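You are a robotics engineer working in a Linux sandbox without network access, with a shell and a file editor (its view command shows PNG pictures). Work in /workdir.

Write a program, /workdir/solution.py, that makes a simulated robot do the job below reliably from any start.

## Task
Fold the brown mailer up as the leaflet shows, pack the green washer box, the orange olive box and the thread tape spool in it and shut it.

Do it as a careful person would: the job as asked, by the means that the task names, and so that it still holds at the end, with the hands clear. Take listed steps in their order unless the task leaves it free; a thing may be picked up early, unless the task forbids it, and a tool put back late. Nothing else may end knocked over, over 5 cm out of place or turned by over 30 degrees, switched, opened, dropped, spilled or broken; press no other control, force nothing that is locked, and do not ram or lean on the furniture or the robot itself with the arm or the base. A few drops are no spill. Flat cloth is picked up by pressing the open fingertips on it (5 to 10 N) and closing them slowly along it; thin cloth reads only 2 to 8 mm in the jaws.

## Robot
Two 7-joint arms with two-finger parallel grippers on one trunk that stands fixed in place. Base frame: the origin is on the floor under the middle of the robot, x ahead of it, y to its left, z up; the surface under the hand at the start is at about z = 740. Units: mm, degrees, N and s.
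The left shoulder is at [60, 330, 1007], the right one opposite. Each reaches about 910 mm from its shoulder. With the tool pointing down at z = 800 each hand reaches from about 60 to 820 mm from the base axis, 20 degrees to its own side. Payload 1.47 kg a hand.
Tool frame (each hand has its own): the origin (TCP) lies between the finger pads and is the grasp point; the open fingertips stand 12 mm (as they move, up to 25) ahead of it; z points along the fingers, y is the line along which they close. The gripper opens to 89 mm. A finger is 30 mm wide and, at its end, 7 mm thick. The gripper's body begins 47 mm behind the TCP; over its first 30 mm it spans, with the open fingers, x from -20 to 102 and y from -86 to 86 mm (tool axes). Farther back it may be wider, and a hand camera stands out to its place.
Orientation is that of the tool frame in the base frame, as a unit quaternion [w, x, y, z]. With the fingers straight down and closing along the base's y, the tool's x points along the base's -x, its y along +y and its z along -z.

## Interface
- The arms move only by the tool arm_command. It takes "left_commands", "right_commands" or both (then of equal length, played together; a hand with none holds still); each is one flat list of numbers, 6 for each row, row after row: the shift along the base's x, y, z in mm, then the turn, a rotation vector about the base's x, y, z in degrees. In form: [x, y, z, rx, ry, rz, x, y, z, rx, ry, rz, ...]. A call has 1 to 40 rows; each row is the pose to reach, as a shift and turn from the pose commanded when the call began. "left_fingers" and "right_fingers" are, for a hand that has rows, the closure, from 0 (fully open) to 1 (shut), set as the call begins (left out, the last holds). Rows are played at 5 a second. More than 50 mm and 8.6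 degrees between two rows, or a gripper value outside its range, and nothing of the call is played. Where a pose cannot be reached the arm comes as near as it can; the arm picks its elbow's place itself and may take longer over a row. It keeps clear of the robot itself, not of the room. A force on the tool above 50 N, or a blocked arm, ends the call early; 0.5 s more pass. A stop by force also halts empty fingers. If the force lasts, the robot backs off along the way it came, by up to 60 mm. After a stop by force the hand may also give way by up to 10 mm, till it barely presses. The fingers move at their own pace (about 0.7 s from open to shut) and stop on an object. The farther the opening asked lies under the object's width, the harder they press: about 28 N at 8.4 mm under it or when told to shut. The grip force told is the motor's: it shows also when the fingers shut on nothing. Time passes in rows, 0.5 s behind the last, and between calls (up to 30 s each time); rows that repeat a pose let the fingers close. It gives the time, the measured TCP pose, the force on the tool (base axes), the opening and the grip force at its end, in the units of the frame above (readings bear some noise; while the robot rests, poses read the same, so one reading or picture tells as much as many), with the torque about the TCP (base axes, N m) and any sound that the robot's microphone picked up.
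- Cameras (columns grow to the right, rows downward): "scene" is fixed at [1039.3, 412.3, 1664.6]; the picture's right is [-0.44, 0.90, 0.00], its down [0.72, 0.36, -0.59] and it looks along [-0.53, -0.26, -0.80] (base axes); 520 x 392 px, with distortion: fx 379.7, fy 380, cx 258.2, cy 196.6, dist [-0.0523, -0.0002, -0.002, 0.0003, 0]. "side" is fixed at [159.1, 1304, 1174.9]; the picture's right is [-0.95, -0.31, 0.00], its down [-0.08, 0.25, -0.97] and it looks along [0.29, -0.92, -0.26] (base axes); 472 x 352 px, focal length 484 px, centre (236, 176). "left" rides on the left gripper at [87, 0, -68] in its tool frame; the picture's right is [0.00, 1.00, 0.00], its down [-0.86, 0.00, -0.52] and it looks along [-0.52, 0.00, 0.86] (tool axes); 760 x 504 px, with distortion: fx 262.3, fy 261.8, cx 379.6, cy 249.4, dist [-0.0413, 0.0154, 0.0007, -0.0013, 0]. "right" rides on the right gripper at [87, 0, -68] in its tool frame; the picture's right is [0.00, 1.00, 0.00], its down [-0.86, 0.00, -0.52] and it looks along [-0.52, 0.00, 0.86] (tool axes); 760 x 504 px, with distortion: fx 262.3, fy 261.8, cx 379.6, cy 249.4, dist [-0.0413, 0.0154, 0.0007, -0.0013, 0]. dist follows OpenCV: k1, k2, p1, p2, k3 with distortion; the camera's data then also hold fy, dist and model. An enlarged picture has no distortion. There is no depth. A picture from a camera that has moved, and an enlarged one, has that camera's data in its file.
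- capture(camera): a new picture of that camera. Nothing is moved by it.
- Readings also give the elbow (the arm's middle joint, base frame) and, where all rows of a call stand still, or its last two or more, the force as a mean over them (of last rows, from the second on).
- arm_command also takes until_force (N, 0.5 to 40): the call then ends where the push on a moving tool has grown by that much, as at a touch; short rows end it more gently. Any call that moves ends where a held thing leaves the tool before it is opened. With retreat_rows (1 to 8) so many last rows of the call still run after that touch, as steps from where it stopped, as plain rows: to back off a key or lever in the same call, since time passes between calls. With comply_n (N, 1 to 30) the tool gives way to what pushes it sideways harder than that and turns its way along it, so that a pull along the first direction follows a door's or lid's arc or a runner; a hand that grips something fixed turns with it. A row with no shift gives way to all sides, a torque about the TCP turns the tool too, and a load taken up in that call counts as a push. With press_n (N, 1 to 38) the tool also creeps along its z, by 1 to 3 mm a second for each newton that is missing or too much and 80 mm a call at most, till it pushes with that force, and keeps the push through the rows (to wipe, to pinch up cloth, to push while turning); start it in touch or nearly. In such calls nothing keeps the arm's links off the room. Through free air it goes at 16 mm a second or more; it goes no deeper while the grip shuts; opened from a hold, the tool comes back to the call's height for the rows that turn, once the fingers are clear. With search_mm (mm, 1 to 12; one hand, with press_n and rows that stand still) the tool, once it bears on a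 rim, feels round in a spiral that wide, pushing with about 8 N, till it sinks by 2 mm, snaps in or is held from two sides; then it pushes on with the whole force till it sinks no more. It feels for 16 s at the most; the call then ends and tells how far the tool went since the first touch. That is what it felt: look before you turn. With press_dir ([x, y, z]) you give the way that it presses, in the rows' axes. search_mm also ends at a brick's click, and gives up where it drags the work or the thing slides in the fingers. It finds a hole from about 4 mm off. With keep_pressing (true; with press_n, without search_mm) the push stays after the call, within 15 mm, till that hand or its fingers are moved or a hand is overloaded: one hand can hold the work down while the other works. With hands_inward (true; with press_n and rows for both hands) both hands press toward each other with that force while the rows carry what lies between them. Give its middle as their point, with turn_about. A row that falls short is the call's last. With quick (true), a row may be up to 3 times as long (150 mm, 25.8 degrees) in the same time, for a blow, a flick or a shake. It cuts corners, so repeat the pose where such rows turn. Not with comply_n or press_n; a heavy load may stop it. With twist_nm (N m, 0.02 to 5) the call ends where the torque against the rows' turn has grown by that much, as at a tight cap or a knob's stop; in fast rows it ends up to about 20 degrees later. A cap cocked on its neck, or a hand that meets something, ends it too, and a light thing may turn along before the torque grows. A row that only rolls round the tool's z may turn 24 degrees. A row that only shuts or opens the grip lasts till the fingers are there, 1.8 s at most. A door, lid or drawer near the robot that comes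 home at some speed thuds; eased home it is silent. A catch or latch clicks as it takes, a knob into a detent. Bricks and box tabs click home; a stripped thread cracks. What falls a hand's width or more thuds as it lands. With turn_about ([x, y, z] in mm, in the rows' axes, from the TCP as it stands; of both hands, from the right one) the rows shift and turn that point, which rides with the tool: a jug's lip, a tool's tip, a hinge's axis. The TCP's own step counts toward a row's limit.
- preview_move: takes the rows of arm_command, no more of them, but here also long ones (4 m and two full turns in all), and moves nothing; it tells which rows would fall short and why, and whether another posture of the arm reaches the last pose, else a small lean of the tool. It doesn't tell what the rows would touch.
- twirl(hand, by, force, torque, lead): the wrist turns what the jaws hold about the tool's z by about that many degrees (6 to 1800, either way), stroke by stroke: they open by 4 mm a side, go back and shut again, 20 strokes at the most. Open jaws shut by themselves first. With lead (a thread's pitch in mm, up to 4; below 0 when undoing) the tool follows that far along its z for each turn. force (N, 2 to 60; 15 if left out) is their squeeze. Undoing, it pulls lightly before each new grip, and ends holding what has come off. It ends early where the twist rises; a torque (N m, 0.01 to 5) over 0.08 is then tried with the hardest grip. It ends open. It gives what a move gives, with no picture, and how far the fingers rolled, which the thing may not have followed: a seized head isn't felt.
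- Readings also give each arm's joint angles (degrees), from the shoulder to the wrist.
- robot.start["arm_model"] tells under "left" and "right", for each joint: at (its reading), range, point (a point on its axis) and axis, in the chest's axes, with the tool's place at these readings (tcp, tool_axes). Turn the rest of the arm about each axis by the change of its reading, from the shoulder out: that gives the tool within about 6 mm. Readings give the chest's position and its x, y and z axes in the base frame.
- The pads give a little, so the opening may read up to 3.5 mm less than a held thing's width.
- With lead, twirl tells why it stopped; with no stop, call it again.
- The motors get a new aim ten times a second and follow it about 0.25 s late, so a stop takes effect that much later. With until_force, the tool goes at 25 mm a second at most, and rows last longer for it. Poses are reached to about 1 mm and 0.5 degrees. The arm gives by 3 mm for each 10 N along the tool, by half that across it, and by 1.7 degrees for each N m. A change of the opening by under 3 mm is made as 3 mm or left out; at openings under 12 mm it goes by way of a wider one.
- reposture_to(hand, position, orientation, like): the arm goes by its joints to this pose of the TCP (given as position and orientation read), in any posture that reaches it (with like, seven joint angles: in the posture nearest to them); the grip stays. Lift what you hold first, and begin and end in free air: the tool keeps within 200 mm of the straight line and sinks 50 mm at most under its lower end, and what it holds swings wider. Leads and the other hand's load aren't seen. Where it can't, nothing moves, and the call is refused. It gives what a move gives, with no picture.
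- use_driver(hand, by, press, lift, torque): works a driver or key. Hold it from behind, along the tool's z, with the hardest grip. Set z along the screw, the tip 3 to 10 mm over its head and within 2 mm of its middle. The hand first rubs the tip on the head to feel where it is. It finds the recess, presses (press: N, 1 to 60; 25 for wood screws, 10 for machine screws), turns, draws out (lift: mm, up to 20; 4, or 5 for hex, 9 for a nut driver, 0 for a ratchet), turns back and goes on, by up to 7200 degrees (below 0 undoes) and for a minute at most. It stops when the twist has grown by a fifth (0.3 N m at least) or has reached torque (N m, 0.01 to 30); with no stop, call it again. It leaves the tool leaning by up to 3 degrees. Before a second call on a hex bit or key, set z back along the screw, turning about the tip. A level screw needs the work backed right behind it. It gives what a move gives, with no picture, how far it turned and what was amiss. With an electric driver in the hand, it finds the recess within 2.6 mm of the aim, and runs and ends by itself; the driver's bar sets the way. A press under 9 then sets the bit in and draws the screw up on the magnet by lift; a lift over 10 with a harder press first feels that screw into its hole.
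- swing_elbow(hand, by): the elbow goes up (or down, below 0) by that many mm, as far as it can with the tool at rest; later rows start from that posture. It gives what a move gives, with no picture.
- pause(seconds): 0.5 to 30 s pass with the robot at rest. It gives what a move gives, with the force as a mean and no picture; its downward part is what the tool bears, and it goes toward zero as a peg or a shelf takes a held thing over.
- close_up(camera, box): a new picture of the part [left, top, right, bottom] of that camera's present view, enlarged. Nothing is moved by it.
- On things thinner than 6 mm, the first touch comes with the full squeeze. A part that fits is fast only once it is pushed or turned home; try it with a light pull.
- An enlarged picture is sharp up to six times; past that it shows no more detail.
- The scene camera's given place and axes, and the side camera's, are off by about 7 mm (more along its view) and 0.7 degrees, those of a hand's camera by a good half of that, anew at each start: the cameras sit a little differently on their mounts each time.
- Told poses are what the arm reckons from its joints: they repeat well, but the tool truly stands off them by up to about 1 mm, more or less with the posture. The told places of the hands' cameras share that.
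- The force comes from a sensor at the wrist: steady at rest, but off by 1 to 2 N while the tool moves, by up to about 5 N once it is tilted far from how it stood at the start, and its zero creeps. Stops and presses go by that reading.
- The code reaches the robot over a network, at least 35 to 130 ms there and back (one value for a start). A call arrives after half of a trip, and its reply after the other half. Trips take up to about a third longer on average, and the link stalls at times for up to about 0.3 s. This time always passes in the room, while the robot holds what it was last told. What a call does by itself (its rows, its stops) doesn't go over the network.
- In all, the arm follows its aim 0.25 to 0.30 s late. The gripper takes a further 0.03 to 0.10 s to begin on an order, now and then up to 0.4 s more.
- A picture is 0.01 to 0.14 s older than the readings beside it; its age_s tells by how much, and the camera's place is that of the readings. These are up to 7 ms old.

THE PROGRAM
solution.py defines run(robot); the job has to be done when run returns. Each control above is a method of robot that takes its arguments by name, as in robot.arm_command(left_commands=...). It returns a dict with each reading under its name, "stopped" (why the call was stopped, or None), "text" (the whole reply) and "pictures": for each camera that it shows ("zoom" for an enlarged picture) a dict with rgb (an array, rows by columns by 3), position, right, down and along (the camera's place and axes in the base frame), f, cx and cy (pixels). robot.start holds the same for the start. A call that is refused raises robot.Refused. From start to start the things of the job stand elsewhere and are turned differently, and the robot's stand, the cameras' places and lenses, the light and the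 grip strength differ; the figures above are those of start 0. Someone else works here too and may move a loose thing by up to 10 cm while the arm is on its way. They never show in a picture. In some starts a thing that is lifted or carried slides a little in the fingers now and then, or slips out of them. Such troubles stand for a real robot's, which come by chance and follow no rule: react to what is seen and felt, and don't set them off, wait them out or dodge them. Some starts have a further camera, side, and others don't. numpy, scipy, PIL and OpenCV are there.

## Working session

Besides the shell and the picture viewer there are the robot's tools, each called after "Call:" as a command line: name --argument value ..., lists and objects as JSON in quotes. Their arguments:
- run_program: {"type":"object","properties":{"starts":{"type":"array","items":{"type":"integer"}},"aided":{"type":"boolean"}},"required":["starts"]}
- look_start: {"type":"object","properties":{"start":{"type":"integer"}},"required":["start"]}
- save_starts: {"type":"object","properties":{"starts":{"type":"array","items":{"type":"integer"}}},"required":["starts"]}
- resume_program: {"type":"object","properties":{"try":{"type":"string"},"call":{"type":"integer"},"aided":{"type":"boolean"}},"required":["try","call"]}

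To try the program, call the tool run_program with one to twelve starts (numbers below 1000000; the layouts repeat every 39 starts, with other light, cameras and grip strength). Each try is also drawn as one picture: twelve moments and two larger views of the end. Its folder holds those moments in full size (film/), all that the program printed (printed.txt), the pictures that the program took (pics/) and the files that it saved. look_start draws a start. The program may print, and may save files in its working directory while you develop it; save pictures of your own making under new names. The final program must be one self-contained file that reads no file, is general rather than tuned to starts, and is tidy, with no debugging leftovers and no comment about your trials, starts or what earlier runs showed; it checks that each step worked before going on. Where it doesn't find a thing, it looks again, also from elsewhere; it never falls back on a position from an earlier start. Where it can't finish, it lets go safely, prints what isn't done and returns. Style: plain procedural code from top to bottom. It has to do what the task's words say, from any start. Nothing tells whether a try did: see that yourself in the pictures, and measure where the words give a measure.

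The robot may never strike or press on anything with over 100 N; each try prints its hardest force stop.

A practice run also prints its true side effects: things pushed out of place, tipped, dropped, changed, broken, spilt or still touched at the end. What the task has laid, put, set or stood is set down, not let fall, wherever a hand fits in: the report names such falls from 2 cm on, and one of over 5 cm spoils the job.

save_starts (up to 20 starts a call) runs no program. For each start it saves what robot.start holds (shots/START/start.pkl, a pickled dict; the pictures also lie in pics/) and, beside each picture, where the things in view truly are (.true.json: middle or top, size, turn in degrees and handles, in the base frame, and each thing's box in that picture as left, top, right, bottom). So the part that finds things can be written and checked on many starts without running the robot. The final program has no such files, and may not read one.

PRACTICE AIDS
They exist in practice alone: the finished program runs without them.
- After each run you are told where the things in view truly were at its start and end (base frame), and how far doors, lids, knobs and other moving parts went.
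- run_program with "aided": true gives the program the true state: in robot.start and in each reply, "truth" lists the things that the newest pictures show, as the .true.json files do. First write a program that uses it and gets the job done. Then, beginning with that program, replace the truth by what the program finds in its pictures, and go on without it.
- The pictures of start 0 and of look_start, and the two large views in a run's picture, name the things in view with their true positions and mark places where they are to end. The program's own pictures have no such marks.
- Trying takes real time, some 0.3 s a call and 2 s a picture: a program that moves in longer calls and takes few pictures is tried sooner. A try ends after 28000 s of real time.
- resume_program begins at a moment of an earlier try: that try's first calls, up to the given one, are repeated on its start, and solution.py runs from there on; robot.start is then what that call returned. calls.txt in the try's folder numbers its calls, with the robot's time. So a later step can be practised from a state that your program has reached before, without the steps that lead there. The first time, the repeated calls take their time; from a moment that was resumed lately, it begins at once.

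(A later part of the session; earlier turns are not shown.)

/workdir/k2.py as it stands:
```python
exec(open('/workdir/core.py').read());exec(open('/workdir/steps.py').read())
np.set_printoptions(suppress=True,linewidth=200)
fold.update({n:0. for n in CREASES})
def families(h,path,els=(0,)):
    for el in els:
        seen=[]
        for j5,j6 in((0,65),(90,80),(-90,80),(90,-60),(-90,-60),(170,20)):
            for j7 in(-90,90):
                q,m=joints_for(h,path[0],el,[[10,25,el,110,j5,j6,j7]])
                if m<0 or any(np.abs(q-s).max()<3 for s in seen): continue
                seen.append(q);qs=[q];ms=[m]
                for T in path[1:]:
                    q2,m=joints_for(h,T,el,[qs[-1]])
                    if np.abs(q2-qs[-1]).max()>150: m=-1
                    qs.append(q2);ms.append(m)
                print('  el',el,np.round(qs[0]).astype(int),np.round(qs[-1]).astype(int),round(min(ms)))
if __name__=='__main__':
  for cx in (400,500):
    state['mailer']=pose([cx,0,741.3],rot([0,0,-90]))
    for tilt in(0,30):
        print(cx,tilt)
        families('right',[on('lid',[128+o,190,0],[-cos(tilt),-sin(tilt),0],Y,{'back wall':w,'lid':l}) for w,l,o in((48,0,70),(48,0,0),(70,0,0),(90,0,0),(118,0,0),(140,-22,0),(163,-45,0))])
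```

```bash
cd /workdir; cat steps.py; echo ------------; cat steps2.py; echo -----------; cat dbg.py; echo ------; cat e7.py; cat mk.sh last.sh tools_truth.py
```

```text
# ---------------------------------------------------------------- the steps

def on(name, point, z, x, angles={}, ahead=0.0):
    """A tool pose given in a panel's flat coordinates."""
    return panel(name, angles) @ tool(point, z, x, ahead)


def finger_at(point, normal, z, x, width, finger):
    """The tool pose in which one fingertip (+1 or -1 along the tool's y) touches a card's face."""
    T = tool(np.zeros(3), z, x)
    centre = point + normal * (3.5 + CARD / 2)
    T[:3, 3] = centre - T[:3, 2] * (tips(width) - 3.5) - T[:3, 1] * finger * (width / 2 + 3.5)
    return T


def bear_down(hand, newtons=22.0):
    """Lowers the fingertips onto the card and leaves them pressing straight down."""
    go({hand: aim[hand]}, rest=2)
    idle = force(hand)
    if not move({hand: shifted(hand, -20 * Z)}, mm=2, until_force=3):
        raise Failed('the hand found nothing to press on')
    outward = unit((aim[hand][:3, 3] - [60, -330 * SIGN[hand], 0]) * [1, 1, 0])
    error = -newtons * Z
    for _ in range(4):
        step = error * [0.25, 0.25, 0.42] + 0.12 * error[2] * outward
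        go({hand: pose(aim[hand][:3, 3] + step, aim[hand][:3, :3])}, mm=4, rest=2)
        error = force(hand) - idle - newtons * Z
        if np.linalg.norm(error[:2]) < 2 and abs(error[2]) < 0.2 * newtons:
            break


def lift(hand, height):
    go({hand: shifted(hand, height * Z)})
    aim[hand] = where(hand)


def slide_blank(target):
    M = state['mailer']

    def spot(h, height):
        return M @ tool([SIGN[h] * 200, 0, height], -Z, SIGN[h] * X, tips(0))

    for h in HANDS:
        swing_to(h, spot(h, 80), 0)
    go({h: spot(h, 5) for h in HANDS})
    move({h: aim[h] for h in HANDS}, rest=10, press_n=8)
    show('pressed')
    go({h: [between(M, target, t) @ np.linalg.inv(M) @ aim[h] for t in np.linspace(0.2, 1, 5)] for h in HANDS}, mm=6, deg=2, press_n=8, rest=2)
    show('slid')
    go({h: shifted(h, 60 * Z) for h in HANDS})
    aim.update({h: where(h) for h in HANDS})
    state['mailer'] = target


def raise_front():
    M = state['mailer']
    back = [0, 56.5, 0]
    lean = np.array([0, -sin(20), -cos(20)])
    swing_to('left', on('base', [-20, 95, 70], lean, Y, ahead=tips(60)), 60)
    go({'left': on('base', [-20, 95, 12], lean, Y, ahead=tips(60))})
    bear_down('left')
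    show('held', 'left')

    def ramp(book, depth, width=60):
        edge = apply(turn_about(back, -X * book), [35, -125.3, -CARD / 2])
        rise = max(60, book)
        z = np.array([0, cos(rise), -sin(rise)])
        return M @ tool(edge + np.cross(X, z) * width / 2, z, -X, tips(width) - depth)

    def gripped(book, front):
        return M @ turn_about(back, -X * book) @ np.linalg.inv(M) @ on('front wall', [35, -116.5, 0], Y, -X, {'front wall': front})

    swing_to('right', M @ pose([0, -15, 80]) @ np.linalg.inv(M) @ ramp(0, 15), 60)
    go({'right': [M @ pose([0, -12, 0]) @ np.linalg.inv(M) @ ramp(0, 15), ramp(0, 15)]}, mm=15)
    show('edge', 'right', True)
    for a, b in ((0, 10), (10, 30), (30, 60)):
        go({'right': [ramp(t, 15 + t / 5) for t in np.linspace(a, b, 6)]}, mm=12, rest=1)
        show(f'ramp{b}', 'right')
        snap(f'ramp{b}', size=260)
    go({'right': gripped(66, 0)}, jaws={'right': 0}, mm=4, rest=3)
    show('gripped', 'right')
    if opening('right') < 1.5:
        raise Failed('the front wall is not in the jaws')
    go({'right': [gripped(b, 0) for b in np.linspace(66, 90, 5)]}, mm=15)
    show('book', q=True)
    snap('book', size=260)
    go({'right': [gripped(b, 90 - b) for b in np.linspace(90, 50, 6)]}, mm=15)
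    show('back')
    lift('left', 15)
    go({'left': [shifted('left', [0, 0, 40]), shifted('left', [-230, 0, 120])]})
    go({'right': [gripped(b, 90 - b) for b in np.linspace(50, 0, 8)]}, mm=12)
    show('down', 'right')
    fold.update({'front wall': 90, 'back wall': 48})
    snap('down', size=260)


def front_grip(x, camera, angle=90.0, out=0.0):
    return on('front wall', [x, -116.5, 0], Y, camera * X, {'front wall': angle}, out)


def crease_walls():
    go({'right': [front_grip(35, -1, a) for a in np.linspace(90, 138, 6)]}, mm=12, rest=1)
    show('front138', 'right')
    go({'right': [front_grip(35, -1, a) for a in np.linspace(138, 50, 10)]}, mm=12)

    def wing(wall, lid, out=0, raised=0):
        hinge = state['mailer'] @ turn_about([0, -56.5, 0], X * raised) @ np.linalg.inv(state['mailer'])
        return hinge @ on('lid', [-126, 192, 0], [cos(25), -sin(25), 0], -Y, {'back wall': wall, 'lid': lid}, out)

    now = fold['back wall']
    swing_to('left', wing(now, 0, 70), 45)
    go({'left': wing(now, 0)}, mm=15)
    set_jaws('left', 0)
    show('wing', HANDS, True)
    if opening('left') < 1.5:
        raise Failed('the wing is not in the jaws')
    for a, b in ((now, 90), (90, 120), (120, 148)):
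        go({'left': [wing(t, np.interp(t, [100, 148], [0, -20]), 0, np.interp(t, [now, 70], [0, 2])) for t in np.linspace(a, b, 6)]}, mm=12, rest=2)
        show(f'page{b}')
    snap(f'page{b}', size=200)
    go({'left': [wing(t, -6, 0, 1) for t in np.linspace(135, 76, 8)]}, mm=12)
    show('returned')
    set_jaws('left', 45)
    go({'left': wing(76, -6, 80), 'right': [front_grip(35, -1, a) for a in np.linspace(50, 77, 4)]}, mm=20)
    fold.update({'front wall': 77, 'back wall': 74, 'lid': -6})


def let_go_front(hand):
    set_jaws(hand, 45)
    lift(hand, 75)


def hold_front(hand):
    s = SIGN[hand]
    swing_to(hand, front_grip(s * 42, s, 90, 75), 60)
    go({hand: front_grip(s * 42, s)}, mm=15)
    set_jaws(hand, 0)
    show('hold', hand, True)
    if opening(hand) < 1.5:
        raise Failed('the front wall is not in the jaws')
    fold['front wall'] = 90


def peg(hand, wall, angle, radius):
    s, (_, up, at) = SIGN[hand], CREASES[wall + ' wall']
    rise, height, camera, swings = (34, 30, -Y, [-10, -5, 15, 35]) if wall == 'back' else (60, 26, s * X, [-10, 0, 10, 20])
    swing = np.interp(angle, [-25, 0, 60, 160], swings)
    T = tool(np.zeros(3), -cos(rise) * (s * cos(swing) * X - sin(swing) * up) - sin(rise) * Z, camera)
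    lean = np.interp(angle, [-34, 0], [58, 72]) if wall == 'back' else 90
    W = panel(wall + ' wall', {wall + ' wall': lean}, np.eye(4))
    face = W[:3, :3] @ [s * sin(angle), 0, -cos(angle)]
    point = apply(W, np.array([s * (90 + radius * cos(angle)), 0, radius * sin(angle)]) + up * (at + height))
    T[:3, 3] = point + face * (5.5 + np.abs(face @ T[:3, :2]) @ [11, 2]) - T[:3, 2] * (tips(0) - 4)
    T[2, 3] += max(0, 21 - apply(T, [0, 0, tips(0)])[2])
    return state['mailer'] @ T


def fold_ears(hand):
    outward = state['mailer'][:3, 0] * SIGN[hand]
    for wall, top in (('back', 160), ('front', 155)):
        start = peg(hand, wall, -34, 41)
        swing_to(hand, pose(55 * outward + 70 * Z) @ start, 0)
        go({hand: [pose(45 * outward + 10 * Z) @ start, start]}, mm=20)
        go({hand: [peg(hand, wall, t, np.interp(t, [30, 90], [40, 34])) for t in np.linspace(-12, top, 15)]}, mm=10, rest=2)
        show('ear', hand)
        snap(f'{hand} {wall} ear', at=(SIGN[hand] * 70, 0, 50), size=140, cams=('side',) if hand == 'right' else ('scene',))
        last = peg(hand, wall, 70, 36)
        go({hand: [peg(hand, wall, t, 34) for t in np.linspace(top, 85, 6)] + [last, pose(50 * outward + 20 * Z) @ last, pose(70 * outward + 90 * Z) @ last]}, mm=15)
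        fold[f'{hand} {wall} ear'] = 83


def settle(hand):
    """Takes the load off a hand by aiming it where it stands."""
    for _ in range(2):
        go({hand: where(hand)}, mm=5, rest=2)


def pinch_ears(hand):
    def pads(y, z, tilt, out=0):
        return on('base', [SIGN[hand] * 90.5, y, z], [0, sin(tilt), -cos(tilt)], -Y, ahead=tips(0) + out)

    swing_to(hand, pads(14, 29, 30, 90), 40)
    go({hand: pads(14, 29, 30)}, mm=15)
    set_jaws(hand, 0)
    show('pinched', HANDS, True)
    snap('pinched', at=(90, 0, 40), size=120)
    for y, z, tilt in ((6, 13, 15), (-1, 2, 0), (-4, -4, 0), (-6, -9, 0)):
        go({hand: pads(y, z, tilt)}, mm=3, deg=4, rest=2)
        show('pushed', HANDS, True)
        snap('pushed', at=(90, 0, 40), size=120)
        if force(hand)[2] > 33:
            break
    settle(hand)
    show('settled')
    fold.update({'back wall': 90, f'{hand} back ear': 90, f'{hand} front ear': 90})


def lid_push(angle):
    P = panel('lid', {'lid': angle}, np.eye(4))
    return state['mailer'] @ finger_at(apply(P, [-40, 208, 0]), P[:3, 2], [0.25, 0.62, -0.74], -X, 0, 0)


def open_lid_wide():
    swing_to('left', lid_push(20), 0)
    go({'left': [lid_push(a) for a in (0, -25, -47, -25, 0)]}, mm=12)
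    fold['lid'] = -28


def roll_side(hand):
    s, holder, M = SIGN[hand], OTHER[hand], state['mailer']
    cam = ('scene',) if hand == 'left' else ('side',)

    def jaws(u, z, rise, width, lean=6):
        inward = np.array([-s * sin(rise), 0, cos(rise)])
        along = np.array([-s * cos(rise), 0, -sin(rise)]) * cos(lean) + Y * sin(lean)
        return on('base', np.array([s * u, -27, z]) + inward * width / 2, along, Y, ahead=tips(width))

    level = aim[holder]
    swing_to(hand, jaws(310, 90, 40, 60), 60)
    go({holder: pose(112 * Z) @ level, hand: jaws(310, 30, 40, 60)}, mm=15)
    go({hand: [jaws(290, 14, 40, 60), jaws(262, 14, 40, 60)]}, mm=15)
    show('under', HANDS, True)
    go({holder: [pose(80 * Z) @ level, level], hand: [aim[hand], jaws(236, 15, 40, 60)]}, mm=12)
    for path in ([(200, 41, 40), (165, 57, 40), (136, 58, 40), (96.5, 52, 40)], [(96, 48, 55), (96, 45, 68), (96, 42, 90)]):
        go({hand: [jaws(*p, 60) for p in path]}, mm=8, deg=4, rest=2)
        show(f'plough{path[-1]}', HANDS, True)
        snap(f'{path[-1]}', at=(s * 80, 0, 60), size=150, cams=cam)
    for width, z in ((46, 32), (36, 8)):
        go({hand: jaws(96, z, 90, width)}, jaws={hand: width}, mm=6, rest=1)
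    show('deep')
    go({hand: jaws(94.8, 7, 90, 9.7)}, jaws={hand: 0}, rest=5)
    show('squeezed')
    snap('squeezed', at=(s * 80, 0, 40), size=120, cams=cam)
    set_jaws(hand, 24)
    print({k: v for k, v in state['reply'].items() if not k.startswith(('left', 'right', 'text', 'truth'))})
    set_jaws(hand, 0)
    print({k: v for k, v in state['reply'].items() if not k.startswith(('left', 'right', 'text', 'truth'))})
    snap('test', at=(s * 80, 0, 40), size=120, cams=cam)
    fold.update({f'{hand} {part}': 90 for part in ('outer wall', 'wall top', 'inner wall')})
------------


def rim_finger(hand, height=0.0):
    s = SIGN[hand]
    return on('base', [s * 102, -8, 68.3 + height], [-s * sin(18), 0, -cos(18)], s * X, ahead=tips(50))


def hold_rim(hand):
    outward = state['mailer'][:3, 0] * SIGN[hand]
    swing_to(hand, pose(100 * outward) @ rim_finger(hand, 70), 50)
    go({hand: [pose(10 * outward) @ rim_finger(hand, 25), rim_finger(hand, 6)]}, mm=20)
    bear_down(hand, 26)
    show('rim', hand, True)


def seat_walls():
    def spot(h, height):
        return on('base', [SIGN[h] * 90, -12, 71 + height], -Z, SIGN[h] * X, ahead=tips(30))

    for h in HANDS:
        swing_to(h, pose(60 * SIGN[h] * state['mailer'][:3, 0]) @ spot(h, 70), 30)
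    go({h: [spot(h, 25), spot(h, 4)] for h in HANDS}, mm=20)
    move({h: aim[h] for h in HANDS}, rest=12, press_n=22)
    show('seated')
    snap('seated', size=150)
    go({h: [spot(h, 30), pose(110 * SIGN[h] * state['mailer'][:3, 0]) @ spot(h, 90)] for h in HANDS})
    snap('seated', size=150)


def let_go_rim(hand):
    go({hand: [shifted(hand, 15 * Z), shifted(hand, [SIGN[hand] * 130, -20, 70])]})


def tuck_grip(hand, angle, out=0.0):
    s = SIGN[hand]
    return on('tuck flap', [s * 60, 270, 0], [-s * cos(20), -sin(20), 0], -Y, {'tuck flap': angle}, out)


def crease_tuck(hand):
    swing_to(hand, tuck_grip(hand, 0, 70), 60)
    go({hand: tuck_grip(hand, 0)}, mm=15)
    set_jaws(hand, 0)
    show('tuck', hand, True)
    go({hand: [tuck_grip(hand, a) for a in np.linspace(0, 112, 12)]}, mm=15, rest=2)
    show('tuck112', hand, True)
    snap('tuck112', at=(0, 40, 130), size=150, cams=('side', 'scene'))
    go({hand: [tuck_grip(hand, a) for a in np.linspace(112, 62, 6)]}, mm=15)
    set_jaws(hand, 45)
    go({hand: tuck_grip(hand, 62, 90)})
    fold['tuck flap'] = 62


def wing_jaws(hand, u, z, swing, width):
    s = SIGN[hand]
    normal = np.array([s * sin(swing), 0, cos(swing)])
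    along = np.array([-s * cos(swing), 0, sin(swing)]) * cos(25) - Y * sin(25)
    return on('lid', np.array([s * u, 175, z]) - normal * width / 2, along, -Y, ahead=tips(width))


WING_PATH = ((134, -20, 25), (131, 15, 25), (119, 35, 22), (97, 44, 12), (72, 43, 0), (44, 36, 0))


def crease_wing(hand):
    s = SIGN[hand]
    swing_to(hand, wing_jaws(hand, 220, -50, 25, 62), 62)
    go({hand: wing_jaws(hand, *WING_PATH[0], 62)}, mm=25)
    for part in (WING_PATH[1:3], WING_PATH[3:]):
        go({hand: [wing_jaws(hand, *p, 62) for p in part]}, mm=10, rest=1)
        show('sweep', hand, True)
        snap('sweep', at=(s * 60, 50, 120), size=130, cams=('scene',))
    for width in (38, 14):
        go({hand: wing_jaws(hand, 42, width - 1.5, 0, width)}, jaws={hand: width}, mm=4, rest=2)
    show('hem', hand)
    snap('hem', at=(s * 60, 50, 120), size=130, cams=('scene',))
    leave_wing(hand)
    snap('wing', at=(s * 60, 50, 120), size=130, cams=('scene',))
    fold[f'{hand} lid wing'] = 92


def straddle(lid, tuck, width, pitch=None, reach=None):
    """Fingertips either side of the tuck flap's crease; pitch leaves the lid's finger free, reach the flap's."""
    L, F = (panel(name, {'lid': lid, 'tuck flap': tuck}, np.eye(4)) for name in ('lid', 'tuck flap'))
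    front = apply(F, [42, 235 + 30, -2])
    if reach is not None:
        across = np.array([0, cos(pitch), sin(pitch)])
        front = apply(L, [42, 235 - reach, -2]) - across * width
    elif pitch is None:
        backs = apply(L, [[42, y, -2] for y in np.arange(160, 235, 0.25)])
        across = unit(backs[np.argmin(np.abs(np.linalg.norm(backs - front, axis=1) - width))] - front)
    else:
        across = np.array([0, cos(pitch), sin(pitch)])
    return on('base', front + across * width / 2, np.cross(across, X), -X, ahead=tips(width) - 1.5)


def shut_lid(hand):
    def part(path, **options):
        go({hand: path}, mm=8, deg=5, rest=1, **options)
        show('shut', q=True)
        snap('shut', at=(0, 0, 90), size=150, cams=('side',))

    part([pose(40 * Z) @ straddle(-12, 60, 66, -20)] + [straddle(a, 62 + a / 7, 66, -20) for a in (-12, 0, 14, 28)])
    part([straddle(30, 68, 40)], jaws={hand: 40})
    part([straddle(*p, 40) for p in ((37, 85), (44, 102))], until_force=18)
    part([straddle(*p, 40) for p in ((49, 113), (56, 114))], until_force=18)
    part([straddle(*p, 40) for p in ((63, 111), (69, 106))], until_force=18)
    part([straddle(70, 100, 62, 20, 38)], jaws={hand: 62})
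    part([straddle(a, 90, 62, 20, 38) for a in (77, 84)], until_force=18)
    part([straddle(92, 90, 62, 20, 38)], until_force=15)
    part([shifted(hand, [0, -5, 30])])


def wall_grip(hand, out=0.0):
    return on('base', [SIGN[hand] * 90, -15, 28], [0, sin(22), -cos(22)], -Y, ahead=tips(9) + out)


def hold_wall(hand):
    outward = state['mailer'][:3, 0] * SIGN[hand]
    swing_to(hand, pose(90 * outward) @ wall_grip(hand, 110), 34)
    go({hand: [wall_grip(hand, 80), wall_grip(hand, 50), wall_grip(hand)]}, mm=20)
    set_jaws(hand, 0)
    show('wall', hand, True)


def let_go_wall(hand):
    outward = state['mailer'][:3, 0] * SIGN[hand]
    set_jaws(hand, 30)
    go({hand: [wall_grip(hand, 70), pose(110 * outward) @ wall_grip(hand, 110)]}, mm=25)


def leave_wing(hand):
    go({hand: wing_jaws(hand, 58, 30, 0, 36)}, jaws={hand: 36}, mm=6, rest=1)
    go({hand: [wing_jaws(hand, 75, 34, 0, 36), wing_jaws(hand, 100, 32, 0, 36), wing_jaws(hand, 220, 20, 0, 36)]}, mm=15)
-----------

# ================= debugging helpers (not for the final program)
import pickle
from PIL import Image
SHEET=[]
np.set_printoptions(suppress=True,linewidth=200)
def note(r):
    extra=[l for l in r['text'].split('\n') if not l.startswith(('time','left_','right_','chest')) and 'joints allow' not in l and 'changed by as much' not in l and l.strip()]
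    if extra: print('   !!',[e[:150] for e in extra])
def show(tag,hands=HANDS,q=False):
    r=state['reply'];Mi=np.linalg.inv(state['mailer']);s=f"{tag} t={r['time']}"
    for h in ([hands] if isinstance(hands,str) else hands):
        T=where(h);tip=apply(Mi@T,[0,0,tips(opening(h))])
        s+=f" | {h[0]} tip {np.round(tip,1)} err {np.round(Mi[:3,:3]@(T[:3,3]-aim[h][:3,3]),1)} {np.linalg.norm(rotvec(T[:3,:3]@aim[h][:3,:3].T)):.1f}d F {np.round(Mi[:3,:3]@force(h),1)} op {opening(h)}"
        if q: s+=f" q {np.round(r[h+'_joint angles']).astype(int)}"
    print(s)
def dproject(c,P):
    P=np.asarray(P,float)-c['position'];d=P@c['along'];x=P@c['right']/d;y=P@c['down']/d
    return np.stack([c['cx']+c['f']*x,c['cy']+c.get('fy',c['f'])*y],-1)
def shortname(n): return ''.join(w[0].upper() if w in('left','right') else w[:2] for w in n.split())
def truths(rs,take=False):
    T={}
    for r in rs:
        for t in r.get('truth',[]): T[t['name']]=t
    A={n[13:]:t['now'] for n,t in T.items() if 'now' in t}
    m=T.get('brown mailer')
    print('   ANG',' '.join(f"{shortname(n)}={a:.0f}" for n,a in sorted(A.items()) if abs(a)>=1.5),(m['centre'],m['yaw'],m['tilt']) if m else None)
    if take:
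        fold.update(A)
        if m: state['mailer']=truepose(T)
    state['T']=T
    return A
def truepose(T):
    from scipy.optimize import least_squares
    m=T['brown mailer']
    def res(p):
        M=frame(*p);e=list(np.array(m['centre'][:2])-p[:2])+[(p[2]-m['yaw'])*2]
        for n,t in T.items():
            if 'pivot' in t and CREASES[n[13:]][0]=='base':
                _,o,d=CREASES[n[13:]];e+=list(apply(M,o*d)[:2]-t['pivot'][:2])
        return e
    return frame(*least_squares(res,[*m['centre'][:2],m['yaw']]).x)
def add(im,tag):
    im=cv2.resize(np.ascontiguousarray(im),(440,330),interpolation=cv2.INTER_AREA);cv2.putText(im,tag,(4,16),0,.55,(255,255,0),1);SHEET.append(im)
    L=SHEET;c=min(4,len(L));L=L+[L[0]*0]*(-len(L)%c)
    Image.fromarray(np.vstack([np.hstack(L[i:i+c]) for i in range(0,len(L),c)])).save('sheet.png')
def snap(tag='',at=(0,0,50),size=200,cams=('side',),take=False):
    rs=[]
    for cam in cams:
        if cam in HANDS:
            r=state['robot'].capture(camera=cam);rs.append(r);add(r['pictures'][cam]['rgb'],tag);continue
        c=state['cams'][cam];P=apply(state['mailer'],at);u,v=dproject(c,P);w=size*c['f']/((P-c['position'])@c['along'])
        H,W=c['rgb'].shape[:2]
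        r=state['robot'].close_up(camera=cam,box=[float(max(0,u-w)),float(max(0,v-w*.75)),float(min(W,u+w)),float(min(H,v+w*.75))]);rs.append(r)
        add(r['pictures']['zoom']['rgb'],tag)
    print(tag,end='');return truths(rs,take)
def frame(x,y,yaw): return pose([x,y,741.3],rot([0,0,yaw]))
def setup(robot,start,xyyaw):
    begin(robot);state['cams']=pickle.load(open(f'/workdir/shots/{start}/start.pkl','rb'))['pictures'];state['mailer']=frame(*xyyaw)
def run(robot):
    try: exp(robot)
    except (Failed,robot.Refused) as e:
        print('FAILED',e);show('end',q=True);snap('failed',cams=('side','scene'))
    print('\n'*3000)
------
def exp(robot):
    setup(robot,16,(422,0,-89))
    fold.update({n:90 for n in CREASES if 'lid' not in n and 'tuck' not in n});fold.update({'back wall':90,'lid':-11,'tuck flap':60})
    shut_lid('right')
    go({'left':[shifted('left',[0,0,30]),shifted('left',[-100,0,80])]})
    robot.pause(seconds=10)
    snap('end',size=150,cams=('side','scene'))
#!/bin/bash
cat "$@" > /workdir/solution.py; python3 -m py_compile /workdir/solution.py
#!/bin/bash
d=$(ls -d /workdir/runs/* | tail -1); echo $d; grep -v '^$' $d/printed.txt | sed 's/ [LR]\(baea\|frea\|ouwa\|inwa\|wato\)=\(89\|90\|91\)//g' | ( [ -n "$Q" ] && cat || sed 's/ q \[[^]]*\]//g' ) | sed 's/  */ /g' | cut -c1-${W:-230}; [ -f $d/sheet.png ] && cp $d/sheet.png /workdir/v/sheet.png; true
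import json,pickle,glob,numpy as np
def truth(s):
    T={}
    for f in sorted(glob.glob(f'shots/{s}/pics/*.true.json')):
        for t in json.load(open(f))['things']:
            T.setdefault(t['name'],t)
    return T
def start(s): return pickle.load(open(f'shots/{s}/start.pkl','rb'))
if __name__=='__main__':
    for s in range(40):
        T=truth(s);S=start(s)
        m=T.get('brown mailer')
        print(s,list(S['pictures']),m['centre'],m['size'],m['yaw'],T['brown mailer inside']['size'] if 'brown mailer inside' in T else None, 'L',S['left_position'],'R',S['right_position'],S['chest position'])
        for n,t in T.items():
            if 'mailer' not in n: print('     ',n,t['centre'],t['size'],t['yaw'],t['tilt'])
```

```bash
cd /workdir; cat geo.py; ls runs | head -50; for d in runs/*; do echo $d $(tail -1 $d/calls.txt | cut -c1-100); done; ls shots/16 shots/16/pics; python3 -c "
import json;print(json.dumps(json.load(open('shots/16/pics/'+sorted(__import__('os').listdir('shots/16/pics'))[2])))[:3000])"
```

```text
exec(open('/workdir/k2.py').read().split("if __name__")[0])
def mir(p,s): return [(s*x,y) for x,y in p]
OUT={'base':[(-93.3,-56.5),(93.3,-56.5),(93.3,56.5),(-93.3,56.5)],
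 'front wall':[(-90,-125.3),(90,-125.3),(90,-56.5),(-90,-56.5)],'back wall':[(-90,56.5),(90,56.5),(90,125.6),(-90,125.6)],
 'lid':[(-82,125.6),(82,125.6),(82,235),(-82,235)],'tuck flap':[(-76,235),(76,235),(76,287),(66,297),(-66,297),(-76,287)]}
ear=[(90,59.6),(137.5,59.6),(141.5,63.5),(141.5,108.4),(117.3,121.9),(90,123.6)]
for n,s in SIGN.items():
    OUT[f'{n} back ear']=mir(ear,s);OUT[f'{n} front ear']=[(s*x,-y) for x,y in ear]
    OUT[f'{n} outer wall']=mir([(93.3,-58),(162.4,-58),(162.4,58),(93.3,58)],s)
    OUT[f'{n} wall top']=mir([(162.4,-56),(169.1,-54),(169.1,54),(162.4,56)],s)
    OUT[f'{n} inner wall']=mir([(169.1,-54),(235.5,-51),(235.5,51),(169.1,54)],s)
    OUT[f'{n} lid wing']=mir([(82,128),(100.8,133.6),(117,145.4),(130.8,160.6),(141,175),(141,207.4),(82,228.4)],s)
def boxpts(f,z0,z1,step=4):
    P=[]
    for z in np.linspace(z0,z1,int(abs(z1-z0)/step)+2):
        x0,x1,y0,y1=f(z)
        xs=np.linspace(x0,x1,int((x1-x0)/step)+2);ys=np.linspace(y0,y1,int(abs(y1-y0)/step)+2)
        if z in(z0,z1): P+=[(x,y,z) for x in xs for y in ys]
        else: P+=[(x,y,z) for x in xs for y in(y0,y1)]+[(x,y,z) for x in(x0,x1) for y in ys]
    return np.array(P)
_g={}
def gripper(w):
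    if w not in _g:
        t=tips(w);G={}
        for s in(1,-1):
            G['finger'+'+-'[s<0]]=boxpts(lambda z:(-15,15,s*w/2,s*(w/2+np.interp(t-z,[0,38,46],[7,14,17]))),t,t-46,2.5)
            G['knuckle'+'+-'[s<0]]=boxpts(lambda z:(-12,12,s*np.interp(z,[-47,t-46],[min(w/2,15),w/2]),s*np.interp(z,[-80,-62,t-61,t-46],[45,max(56,w/2+40),w/2+32,w/2+17])),t-46,-80)
        G['body']=boxpts(lambda z:(-np.interp(z,[-140,-77,-47],[38,24,20]),np.interp(z,[-140,-77,-47],[38,24,20]),-np.interp(z,[-140,-100,-47],[40,52,45]),np.interp(z,[-140,-100,-47],[40,52,45])),-47,-140)
        G['camera']=np.vstack([apply(pose([87,0,-68],rot([0,-31,0])),boxpts(lambda z:(-17,17,-17,17),0,-36)),boxpts(lambda z:(np.interp(z,[-125,-85],[30,80]),np.interp(z,[-125,-85],[44,94]),-5,5),-85,-125)])
        G['plug']=boxpts(lambda z:(-50,-25,-18,18),-85,-125)
        G['wrist']=np.array([(45*cos(a),45*sin(a),z) for a in range(0,360,10) for z in range(-150,-300,-6)])
        _g[w]=G
    return _g[w]
def pdist(P,poly):
    poly=np.array(poly,float);q=P[:,:2];d=np.full(len(q),1e9);ins=np.zeros(len(q),bool)
    for a,b in zip(poly,np.roll(poly,-1,0)):
        t=np.clip((q-a)@(b-a)/((b-a)@(b-a)),0,1);d=np.minimum(d,np.linalg.norm(q-a-t[:,None]*(b-a),axis=1))
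        ins^=((a[1]>q[:,1])!=(b[1]>q[:,1]))&(q[:,0]<(b[0]-a[0])*(q[:,1]-a[1])/(b[1]-a[1]+1e-12)+a[0])
    d[ins]=0
    return np.hypot(d,np.maximum(np.abs(P[:,2])-1.5,0))
def clear(T,w,angles={},limit=8,skip=(),other=None):
    out=[]
    G={k:apply(T,P) for k,P in gripper(w).items()}
    for n in OUT:
        if n in skip: continue
        Pi=np.linalg.inv(panel(n,angles))
        for k,P in G.items():
            d=pdist(apply(Pi,P),OUT[n]).min()
            if d<limit: out.append(f'{k}|{n}:{d:.0f}')
    for k,P in G.items():
        if P[:,2].min()-740<limit: out.append(f'{k}|table:{P[:,2].min()-740:.0f}')
    if other:
        from scipy.spatial import cKDTree
        for k2,Q in gripper(other[1]).items():
            tr=cKDTree(apply(other[0],Q))
            for k,P in G.items():
                d=tr.query(P)[0].min()
                if d<limit+12: out.append(f'{k}|OTHER {k2}:{d:.0f}')
    return ' '.join(out)
def trace(h,path,el=0):
    q=None
    for T in path:
        q,m=joints_for(h,T,el,None if q is None else [q]);print('   ',np.round(q).astype(int),round(m))
def place(x,y,yaw): state['mailer']=pose([x,y,741.3],rot([0,0,yaw]))
def fk(hand,q):
    p,R=np.array([60,-330.0*SIGN[hand],1007]),np.eye(3)
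    for i in range(7):
        p=p+R@LINKS[i];R=R@rot((Y if i%2 else Z*SIGN[hand])*q[i])
    return pose(p+R@LINKS[7],R*[-1,-1,1])
def swingcheck(hand,A,B,w,limit=25,other=None,n=12):
    qa,qb=joints_for(hand,A)[0],joints_for(hand,B)[0]
    for t in np.linspace(0,1,n):
        c=clear(fk(hand,qa+(qb-qa)*t),w,limit=limit,other=other)
        if c: print(f'   swing {t:.2f}',c[:170])
003_start4
004_start4
005_start16
006_start16
007_start16
008_start16
009_start16
010_start16
011_start16
012_start16
013_start16
014_start16
015_start16
016_start16
017_start16
018_start16
019_start16
020_start16
021_start16
022_start16
023_start16
024_start16
025_start16
026_start16
027_start16
028_start16
029_start16
030_start16
031_start16
runs/003_start4 5 3.1 s arm_command
runs/004_start4 10 2.2 s close_up
runs/005_start16 31 38.9 s arm_command
runs/006_start16 35 73.3 s close_up
runs/007_start16 12 16.8 s arm_command
runs/008_start16 29 70.1 s close_up
runs/009_start16 45 98.7 s close_up
runs/010_start16 50 104.5 s close_up
runs/011_start16 63 97.4 s close_up
runs/012_start16 49 100.5 s close_up
runs/013_start16 54 112.9 s close_up
runs/014_start16 99 199.2 s arm_command
runs/015_start16 98 180.9 s arm_command
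runs/016_start16 16 27.8 s close_up
runs/017_start16 36 67.4 s arm_command
runs/018_start16 59 107.6 s close_up
runs/019_start16 11 26.3 s close_up
runs/020_start16 67 122.6 s close_up
runs/021_start16 93 175.8 s close_up
runs/022_start16 118 230.8 s close_up
runs/023_start16 156 324.1 s close_up
runs/024_start16 141 290.9 s arm_command
runs/025_start16 142 282.7 s close_up
runs/026_start16 171 325.3 s capture
runs/027_start16 236 442.0 s close_up
runs/028_start16 242 459.1 s close_up
runs/029_start16 261 508.9 s close_up
runs/030_start16 260 495.1 s close_up
runs/031_start16 265 500.3 s close_up
shots/16:
pics
start.pkl

shots/16/pics:
000_left.json
000_left.png
000_left.true.json
000_right.json
000_right.png
000_right.true.json
000_scene.json
000_scene.png
000_scene.true.json
000_side.json
000_side.png
000_side.true.json
{"time_s": 0.0, "things": [{"name": "brown mailer", "centre": [484.0, 11.0, 741.0], "size": [186.0, 113.0, 3.0], "yaw": -81.0, "tilt": 0, "foot_top_z": [740.0, 743.0], "box": [193, 160, 326, 244]}, {"name": "green washer box", "centre": [501.0, 378.0, 748.0], "size": [62.0, 40.0, 16.0], "yaw": 117.0, "tilt": 0, "foot_top_z": [740.0, 756.0], "box": [461, 196, 506, 235]}, {"name": "brown mailer inside", "top": [488.0, 11.0, 743.0], "size": [142.0, 86.0], "yaw": -81.0}, {"name": "orange olive box", "centre": [654.0, 259.0, 748.0], "size": [56.0, 42.0, 16.0], "yaw": 175.0, "tilt": 0, "foot_top_z": [740.0, 756.0], "box": [395, 274, 420, 302]}, {"name": "thread tape spool", "centre": [534.0, -312.0, 748.0], "size": [52.0, 52.0, 16.0], "yaw": 70.0, "tilt": 0, "foot_top_z": [740.0, 756.0], "box": [64, 220, 107, 250]}, {"name": "brown mailer right front ear", "centre": [414.0, -118.0, 741.0], "handles": [[421.0, -136.0, 741.0]], "moves": "turns", "axis": [-0.99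, -0.16, 0.0], "pivot": [408.0, -93.0, 741.0], "now": -0.0, "shut_open": [90.0, 0.0], "box": [145, 138, 194, 185]}, {"name": "brown mailer front wall", "centre": [394.0, -4.0, 741.0], "moves": "turns", "axis": [-0.16, 0.99, 0.0], "pivot": [428.0, 1.0, 741.0], "now": 0.0, "shut_open": [90.0, 0.0], "box": [170, 112, 304, 183]}, {"name": "brown mailer right outer wall", "centre": [505.0, -116.0, 741.0], "moves": "turns", "axis": [-0.99, -0.16, 0.0], "pivot": [499.0, -81.0, 741.0], "now": -0.0, "shut_open": [90.0, 0.0], "box": [153, 181, 225, 250]}, {"name": "brown mailer left inner wall", "centre": [451.0, 211.0, 741.0], "handles": [[446.0, 237.0, 741.0]], "moves": "turns", "axis": [0.99, 0.16, 0.0], "pivot": [456.0, 177.0, 741.0], "now": 0.0, "shut_open": [90.0, 0.0], "box": [355, 148, 409, 220]}, {"name": "brown mailer left wall top", "centre": [457.0, 174.0, 741.0], "moves": "turns", "axis": [0.99, 0.16, 0.0], "pivot": [457.0, 171.0, 741.0], "now": 0.0, "shut_open": [90.0, 0.0], "box": [351, 154, 368, 220]}, {"name": "brown mailer right wall top", "centre": [511.0, -153.0, 741.0], "moves": "turns", "axis": [-0.99, -0.16, 0.0], "pivot": [510.0, -150.0, 741.0], "now": 0.0, "shut_open": [90.0, 0.0], "box": [151, 192, 190, 249]}, {"name": "brown mailer left outer wall", "centre": [463.0, 137.0, 741.0], "moves": "turns", "axis": [0.99, 0.16, 0.0], "pivot": [468.0, 103.0, 741.0], "now": -0.0, "shut_open": [90.0, 0.0], "box": [305, 152, 365, 228]}, {"name": "brown mailer left front ear", "centre": [376.0, 109.0, 741.0], "handles": [[377.0, 129.0, 741.0]], "moves": "turns", "axis": [0.99, 0.16, 0.0], "pivot": [379.0, 84.0, 741.0], "now": -0.0, "shut_open": [90.0, 0.0], "box": [288, 111, 336, 160]}, {"name": "brown mailer right inner wall", "centre": [517.0, -190.0, 741.0], "handles":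 [[521.0, -216.0, 741.0]], "moves": "turns", "axis": [-0.99, -0.16, 0.0], "pivot": [511.0, -156.0, 741.0], "now": 0.0, "shut_open": [90.0, 0.0], "box": [116, 192, 187, 253]}, {"name": "brown mailer left back ear", "centre": [553
```

View /workdir/start0/pics/000_scene.png

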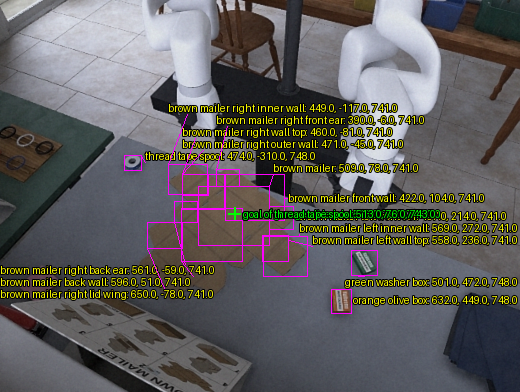

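View /workdir/start0/pics/000_right.png

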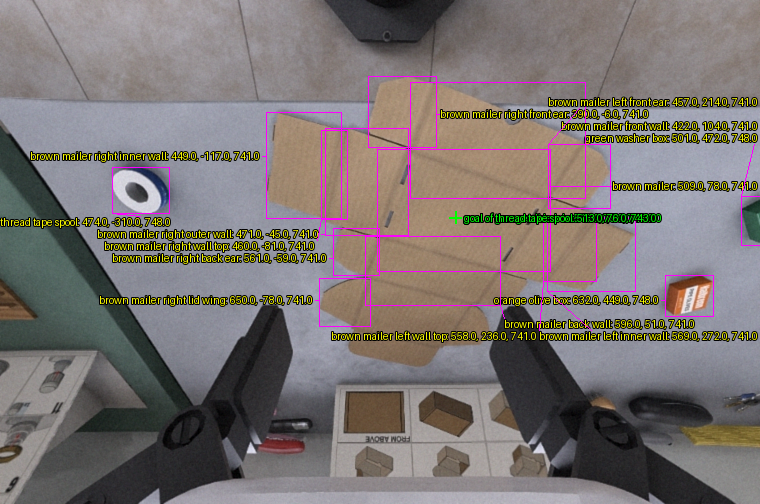

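```bash
cd /workdir; ls -la --time-style=full-iso runs/ | head -40; ls -la --time-style=full-iso runs/031_start16 runs/026_start16; cat runs/031_start16/calls.txt | awk '{print $4}' | sort | uniq -c; head -60 runs/031_start16/calls.txt | tr '\n' ';'
```

```text
total 124
drwxr-xr-x 31 agent agent 4096 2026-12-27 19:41:42.695756953 +0000 .
drwxr-xr-x  9 agent agent 4096 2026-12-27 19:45:17.355747313 +0000 ..
drwxr-xr-x  4 agent agent 4096 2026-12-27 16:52:31.360212838 +0000 003_start4
drwxr-xr-x  4 agent agent 4096 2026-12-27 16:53:20.696210623 +0000 004_start4
drwxr-xr-x  4 agent agent 4096 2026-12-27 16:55:39.528204388 +0000 005_start16
drwxr-xr-x  4 agent agent 4096 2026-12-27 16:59:16.924194625 +0000 006_start16
drwxr-xr-x  4 agent agent 4096 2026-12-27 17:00:24.868191574 +0000 007_start16
drwxr-xr-x  4 agent agent 4096 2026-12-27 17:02:31.644185880 +0000 008_start16
drwxr-xr-x  4 agent agent 4096 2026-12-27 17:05:36.852177563 +0000 009_start16
drwxr-xr-x  4 agent agent 4096 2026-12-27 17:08:42.872169209 +0000 010_start16
drwxr-xr-x  4 agent agent 4096 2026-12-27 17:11:39.384161282 +0000 011_start16
drwxr-xr-x  4 agent agent 4096 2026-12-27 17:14:58.712152330 +0000 012_start16
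drwxr-xr-x  4 agent agent 4096 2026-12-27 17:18:32.484142730 +0000 013_start16
drwxr-xr-x  4 agent agent 4096 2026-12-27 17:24:43.564126065 +0000 014_start16
drwxr-xr-x  4 agent agent 4096 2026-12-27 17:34:45.228099045 +0000 015_start16
drwxr-xr-x  4 agent agent 4096 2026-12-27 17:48:07.452063018 +0000 016_start16
drwxr-xr-x  4 agent agent 4096 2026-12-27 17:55:32.204043045 +0000 017_start16
drwxr-xr-x  4 agent agent 4096 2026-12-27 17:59:41.892031832 +0000 018_start16
drwxr-xr-x  4 agent agent 4096 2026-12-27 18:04:27.280019015 +0000 019_start16
drwxr-xr-x  4 agent agent 4096 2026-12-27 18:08:04.416009264 +0000 020_start16
drwxr-xr-x  4 agent agent 4096 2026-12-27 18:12:59.939995992 +0000 021_start16
drwxr-xr-x  4 agent agent 4096 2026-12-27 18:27:34.683956708 +0000 022_start16
drwxr-xr-x  4 agent agent 4096 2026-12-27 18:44:29.607911129 +0000 023_start16
drwxr-xr-x  4 agent agent 4096 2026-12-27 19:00:36.863867691 +0000 024_start16
drwxr-xr-x  4 agent agent 4096 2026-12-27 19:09:22.123844102 +0000 025_start16
drwxr-xr-x  4 agent agent 4096 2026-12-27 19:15:02.443828819 +0000 026_start16
drwxr-xr-x  4 agent agent 4096 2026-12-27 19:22:29.195808756 +0000 027_start16
drwxr-xr-x  4 agent agent 4096 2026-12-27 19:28:35.419792309 +0000 028_start16
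drwxr-xr-x  4 agent agent 4096 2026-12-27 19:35:18.435774210 +0000 029_start16
drwxr-xr-x  4 agent agent 4096 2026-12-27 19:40:05.319761326 +0000 030_start16
drwxr-xr-x  4 agent agent 4096 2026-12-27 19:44:06.339750502 +0000 031_start16
runs/026_start16:
total 2836
drwxr-xr-x  4 agent agent    4096 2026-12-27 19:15:02.443828819 +0000 .
drwxr-xr-x 31 agent agent    4096 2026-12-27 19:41:42.695756953 +0000 ..
-rw-r--r--  1 agent agent    3843 1970-01-01 00:00:00.000000000 +0000 calls.txt
drwxr-xr-x  2 agent agent    4096 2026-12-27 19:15:02.435828819 +0000 film
-rw-r--r--  1 agent agent 1076881 1970-01-01 00:00:00.000000000 +0000 film.png
drwxr-xr-x  2 agent agent    4096 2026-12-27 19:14:51.003785032 +0000 pics
-rw-r--r--  1 agent agent    5533 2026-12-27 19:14:51.927829291 +0000 printed.txt
-rw-r--r--  1 agent agent 1772420 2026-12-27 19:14:51.923829291 +0000 sheet.png
-rw-r--r--  1 agent agent   22099 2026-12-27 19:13:22.624633371 +0000 solution.py

runs/031_start16:
total 2804
drwxr-xr-x  4 agent agent    4096 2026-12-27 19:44:06.339750502 +0000 .
drwxr-xr-x 31 agent agent    4096 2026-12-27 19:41:42.695756953 +0000 ..
-rw-r--r--  1 agent agent    6030 1970-01-01 00:00:00.000000000 +0000 calls.txt
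drwxr-xr-x  2 agent agent    4096 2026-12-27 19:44:06.327750503 +0000 film
-rw-r--r--  1 agent agent 1014562 1970-01-01 00:00:00.000000000 +0000 film.png
drwxr-xr-x  2 agent agent    4096 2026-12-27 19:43:46.352431688 +0000 pics
-rw-r--r--  1 agent agent    6734 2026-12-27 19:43:47.551751346 +0000 printed.txt
-rw-r--r--  1 agent agent 1790840 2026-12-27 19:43:47.551751346 +0000 sheet.png
-rw-r--r--  1 agent agent   27362 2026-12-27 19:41:42.702645555 +0000 solution.py
    175 arm_command
      2 capture
     61 close_up
      1 pause
     26 reposture_to
1 5.8 s reposture_to;2 7.9 s arm_command;3 13.4 s reposture_to;4 15.5 s arm_command;5 16.5 s arm_command;6 19.4 s arm_command;7 24.4 s arm_command;8 25.5 s arm_command;9 25.6 s close_up;10 26.8 s reposture_to;11 28.3 s arm_command;12 29.3 s reposture_to;13 30.7 s arm_command;14 31.9 s arm_command;15 34.8 s arm_command;16 37.8 s arm_command;17 38.9 s arm_command;18 39.0 s close_up;19 41.7 s reposture_to;20 43.5 s arm_command;21 44.6 s arm_command;22 45.9 s arm_command;23 47.5 s arm_command;24 49.1 s arm_command;25 51.0 s arm_command;26 52.2 s arm_command;27 53.5 s arm_command;28 56.1 s reposture_to;29 58.0 s arm_command;30 60.0 s arm_command;31 62.1 s arm_command;32 62.3 s close_up;33 65.7 s arm_command;34 65.8 s close_up;35 69.3 s arm_command;36 69.4 s close_up;37 72.6 s arm_command;38 75.1 s arm_command;39 75.1 s close_up;40 78.5 s arm_command;41 79.5 s arm_command;42 80.3 s arm_command;43 82.6 s arm_command;44 87.1 s arm_command;45 87.2 s close_up;46 90.2 s arm_command;47 94.8 s arm_command;48 97.6 s reposture_to;49 99.2 s arm_command;50 100.9 s arm_command;51 102.8 s arm_command;52 107.0 s arm_command;53 109.7 s arm_command;54 111.9 s arm_command;55 112.0 s close_up;56 116.0 s arm_command;57 117.8 s arm_command;58 120.5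 s arm_command;59 122.4 s arm_command;60 123.4 s arm_command;
```

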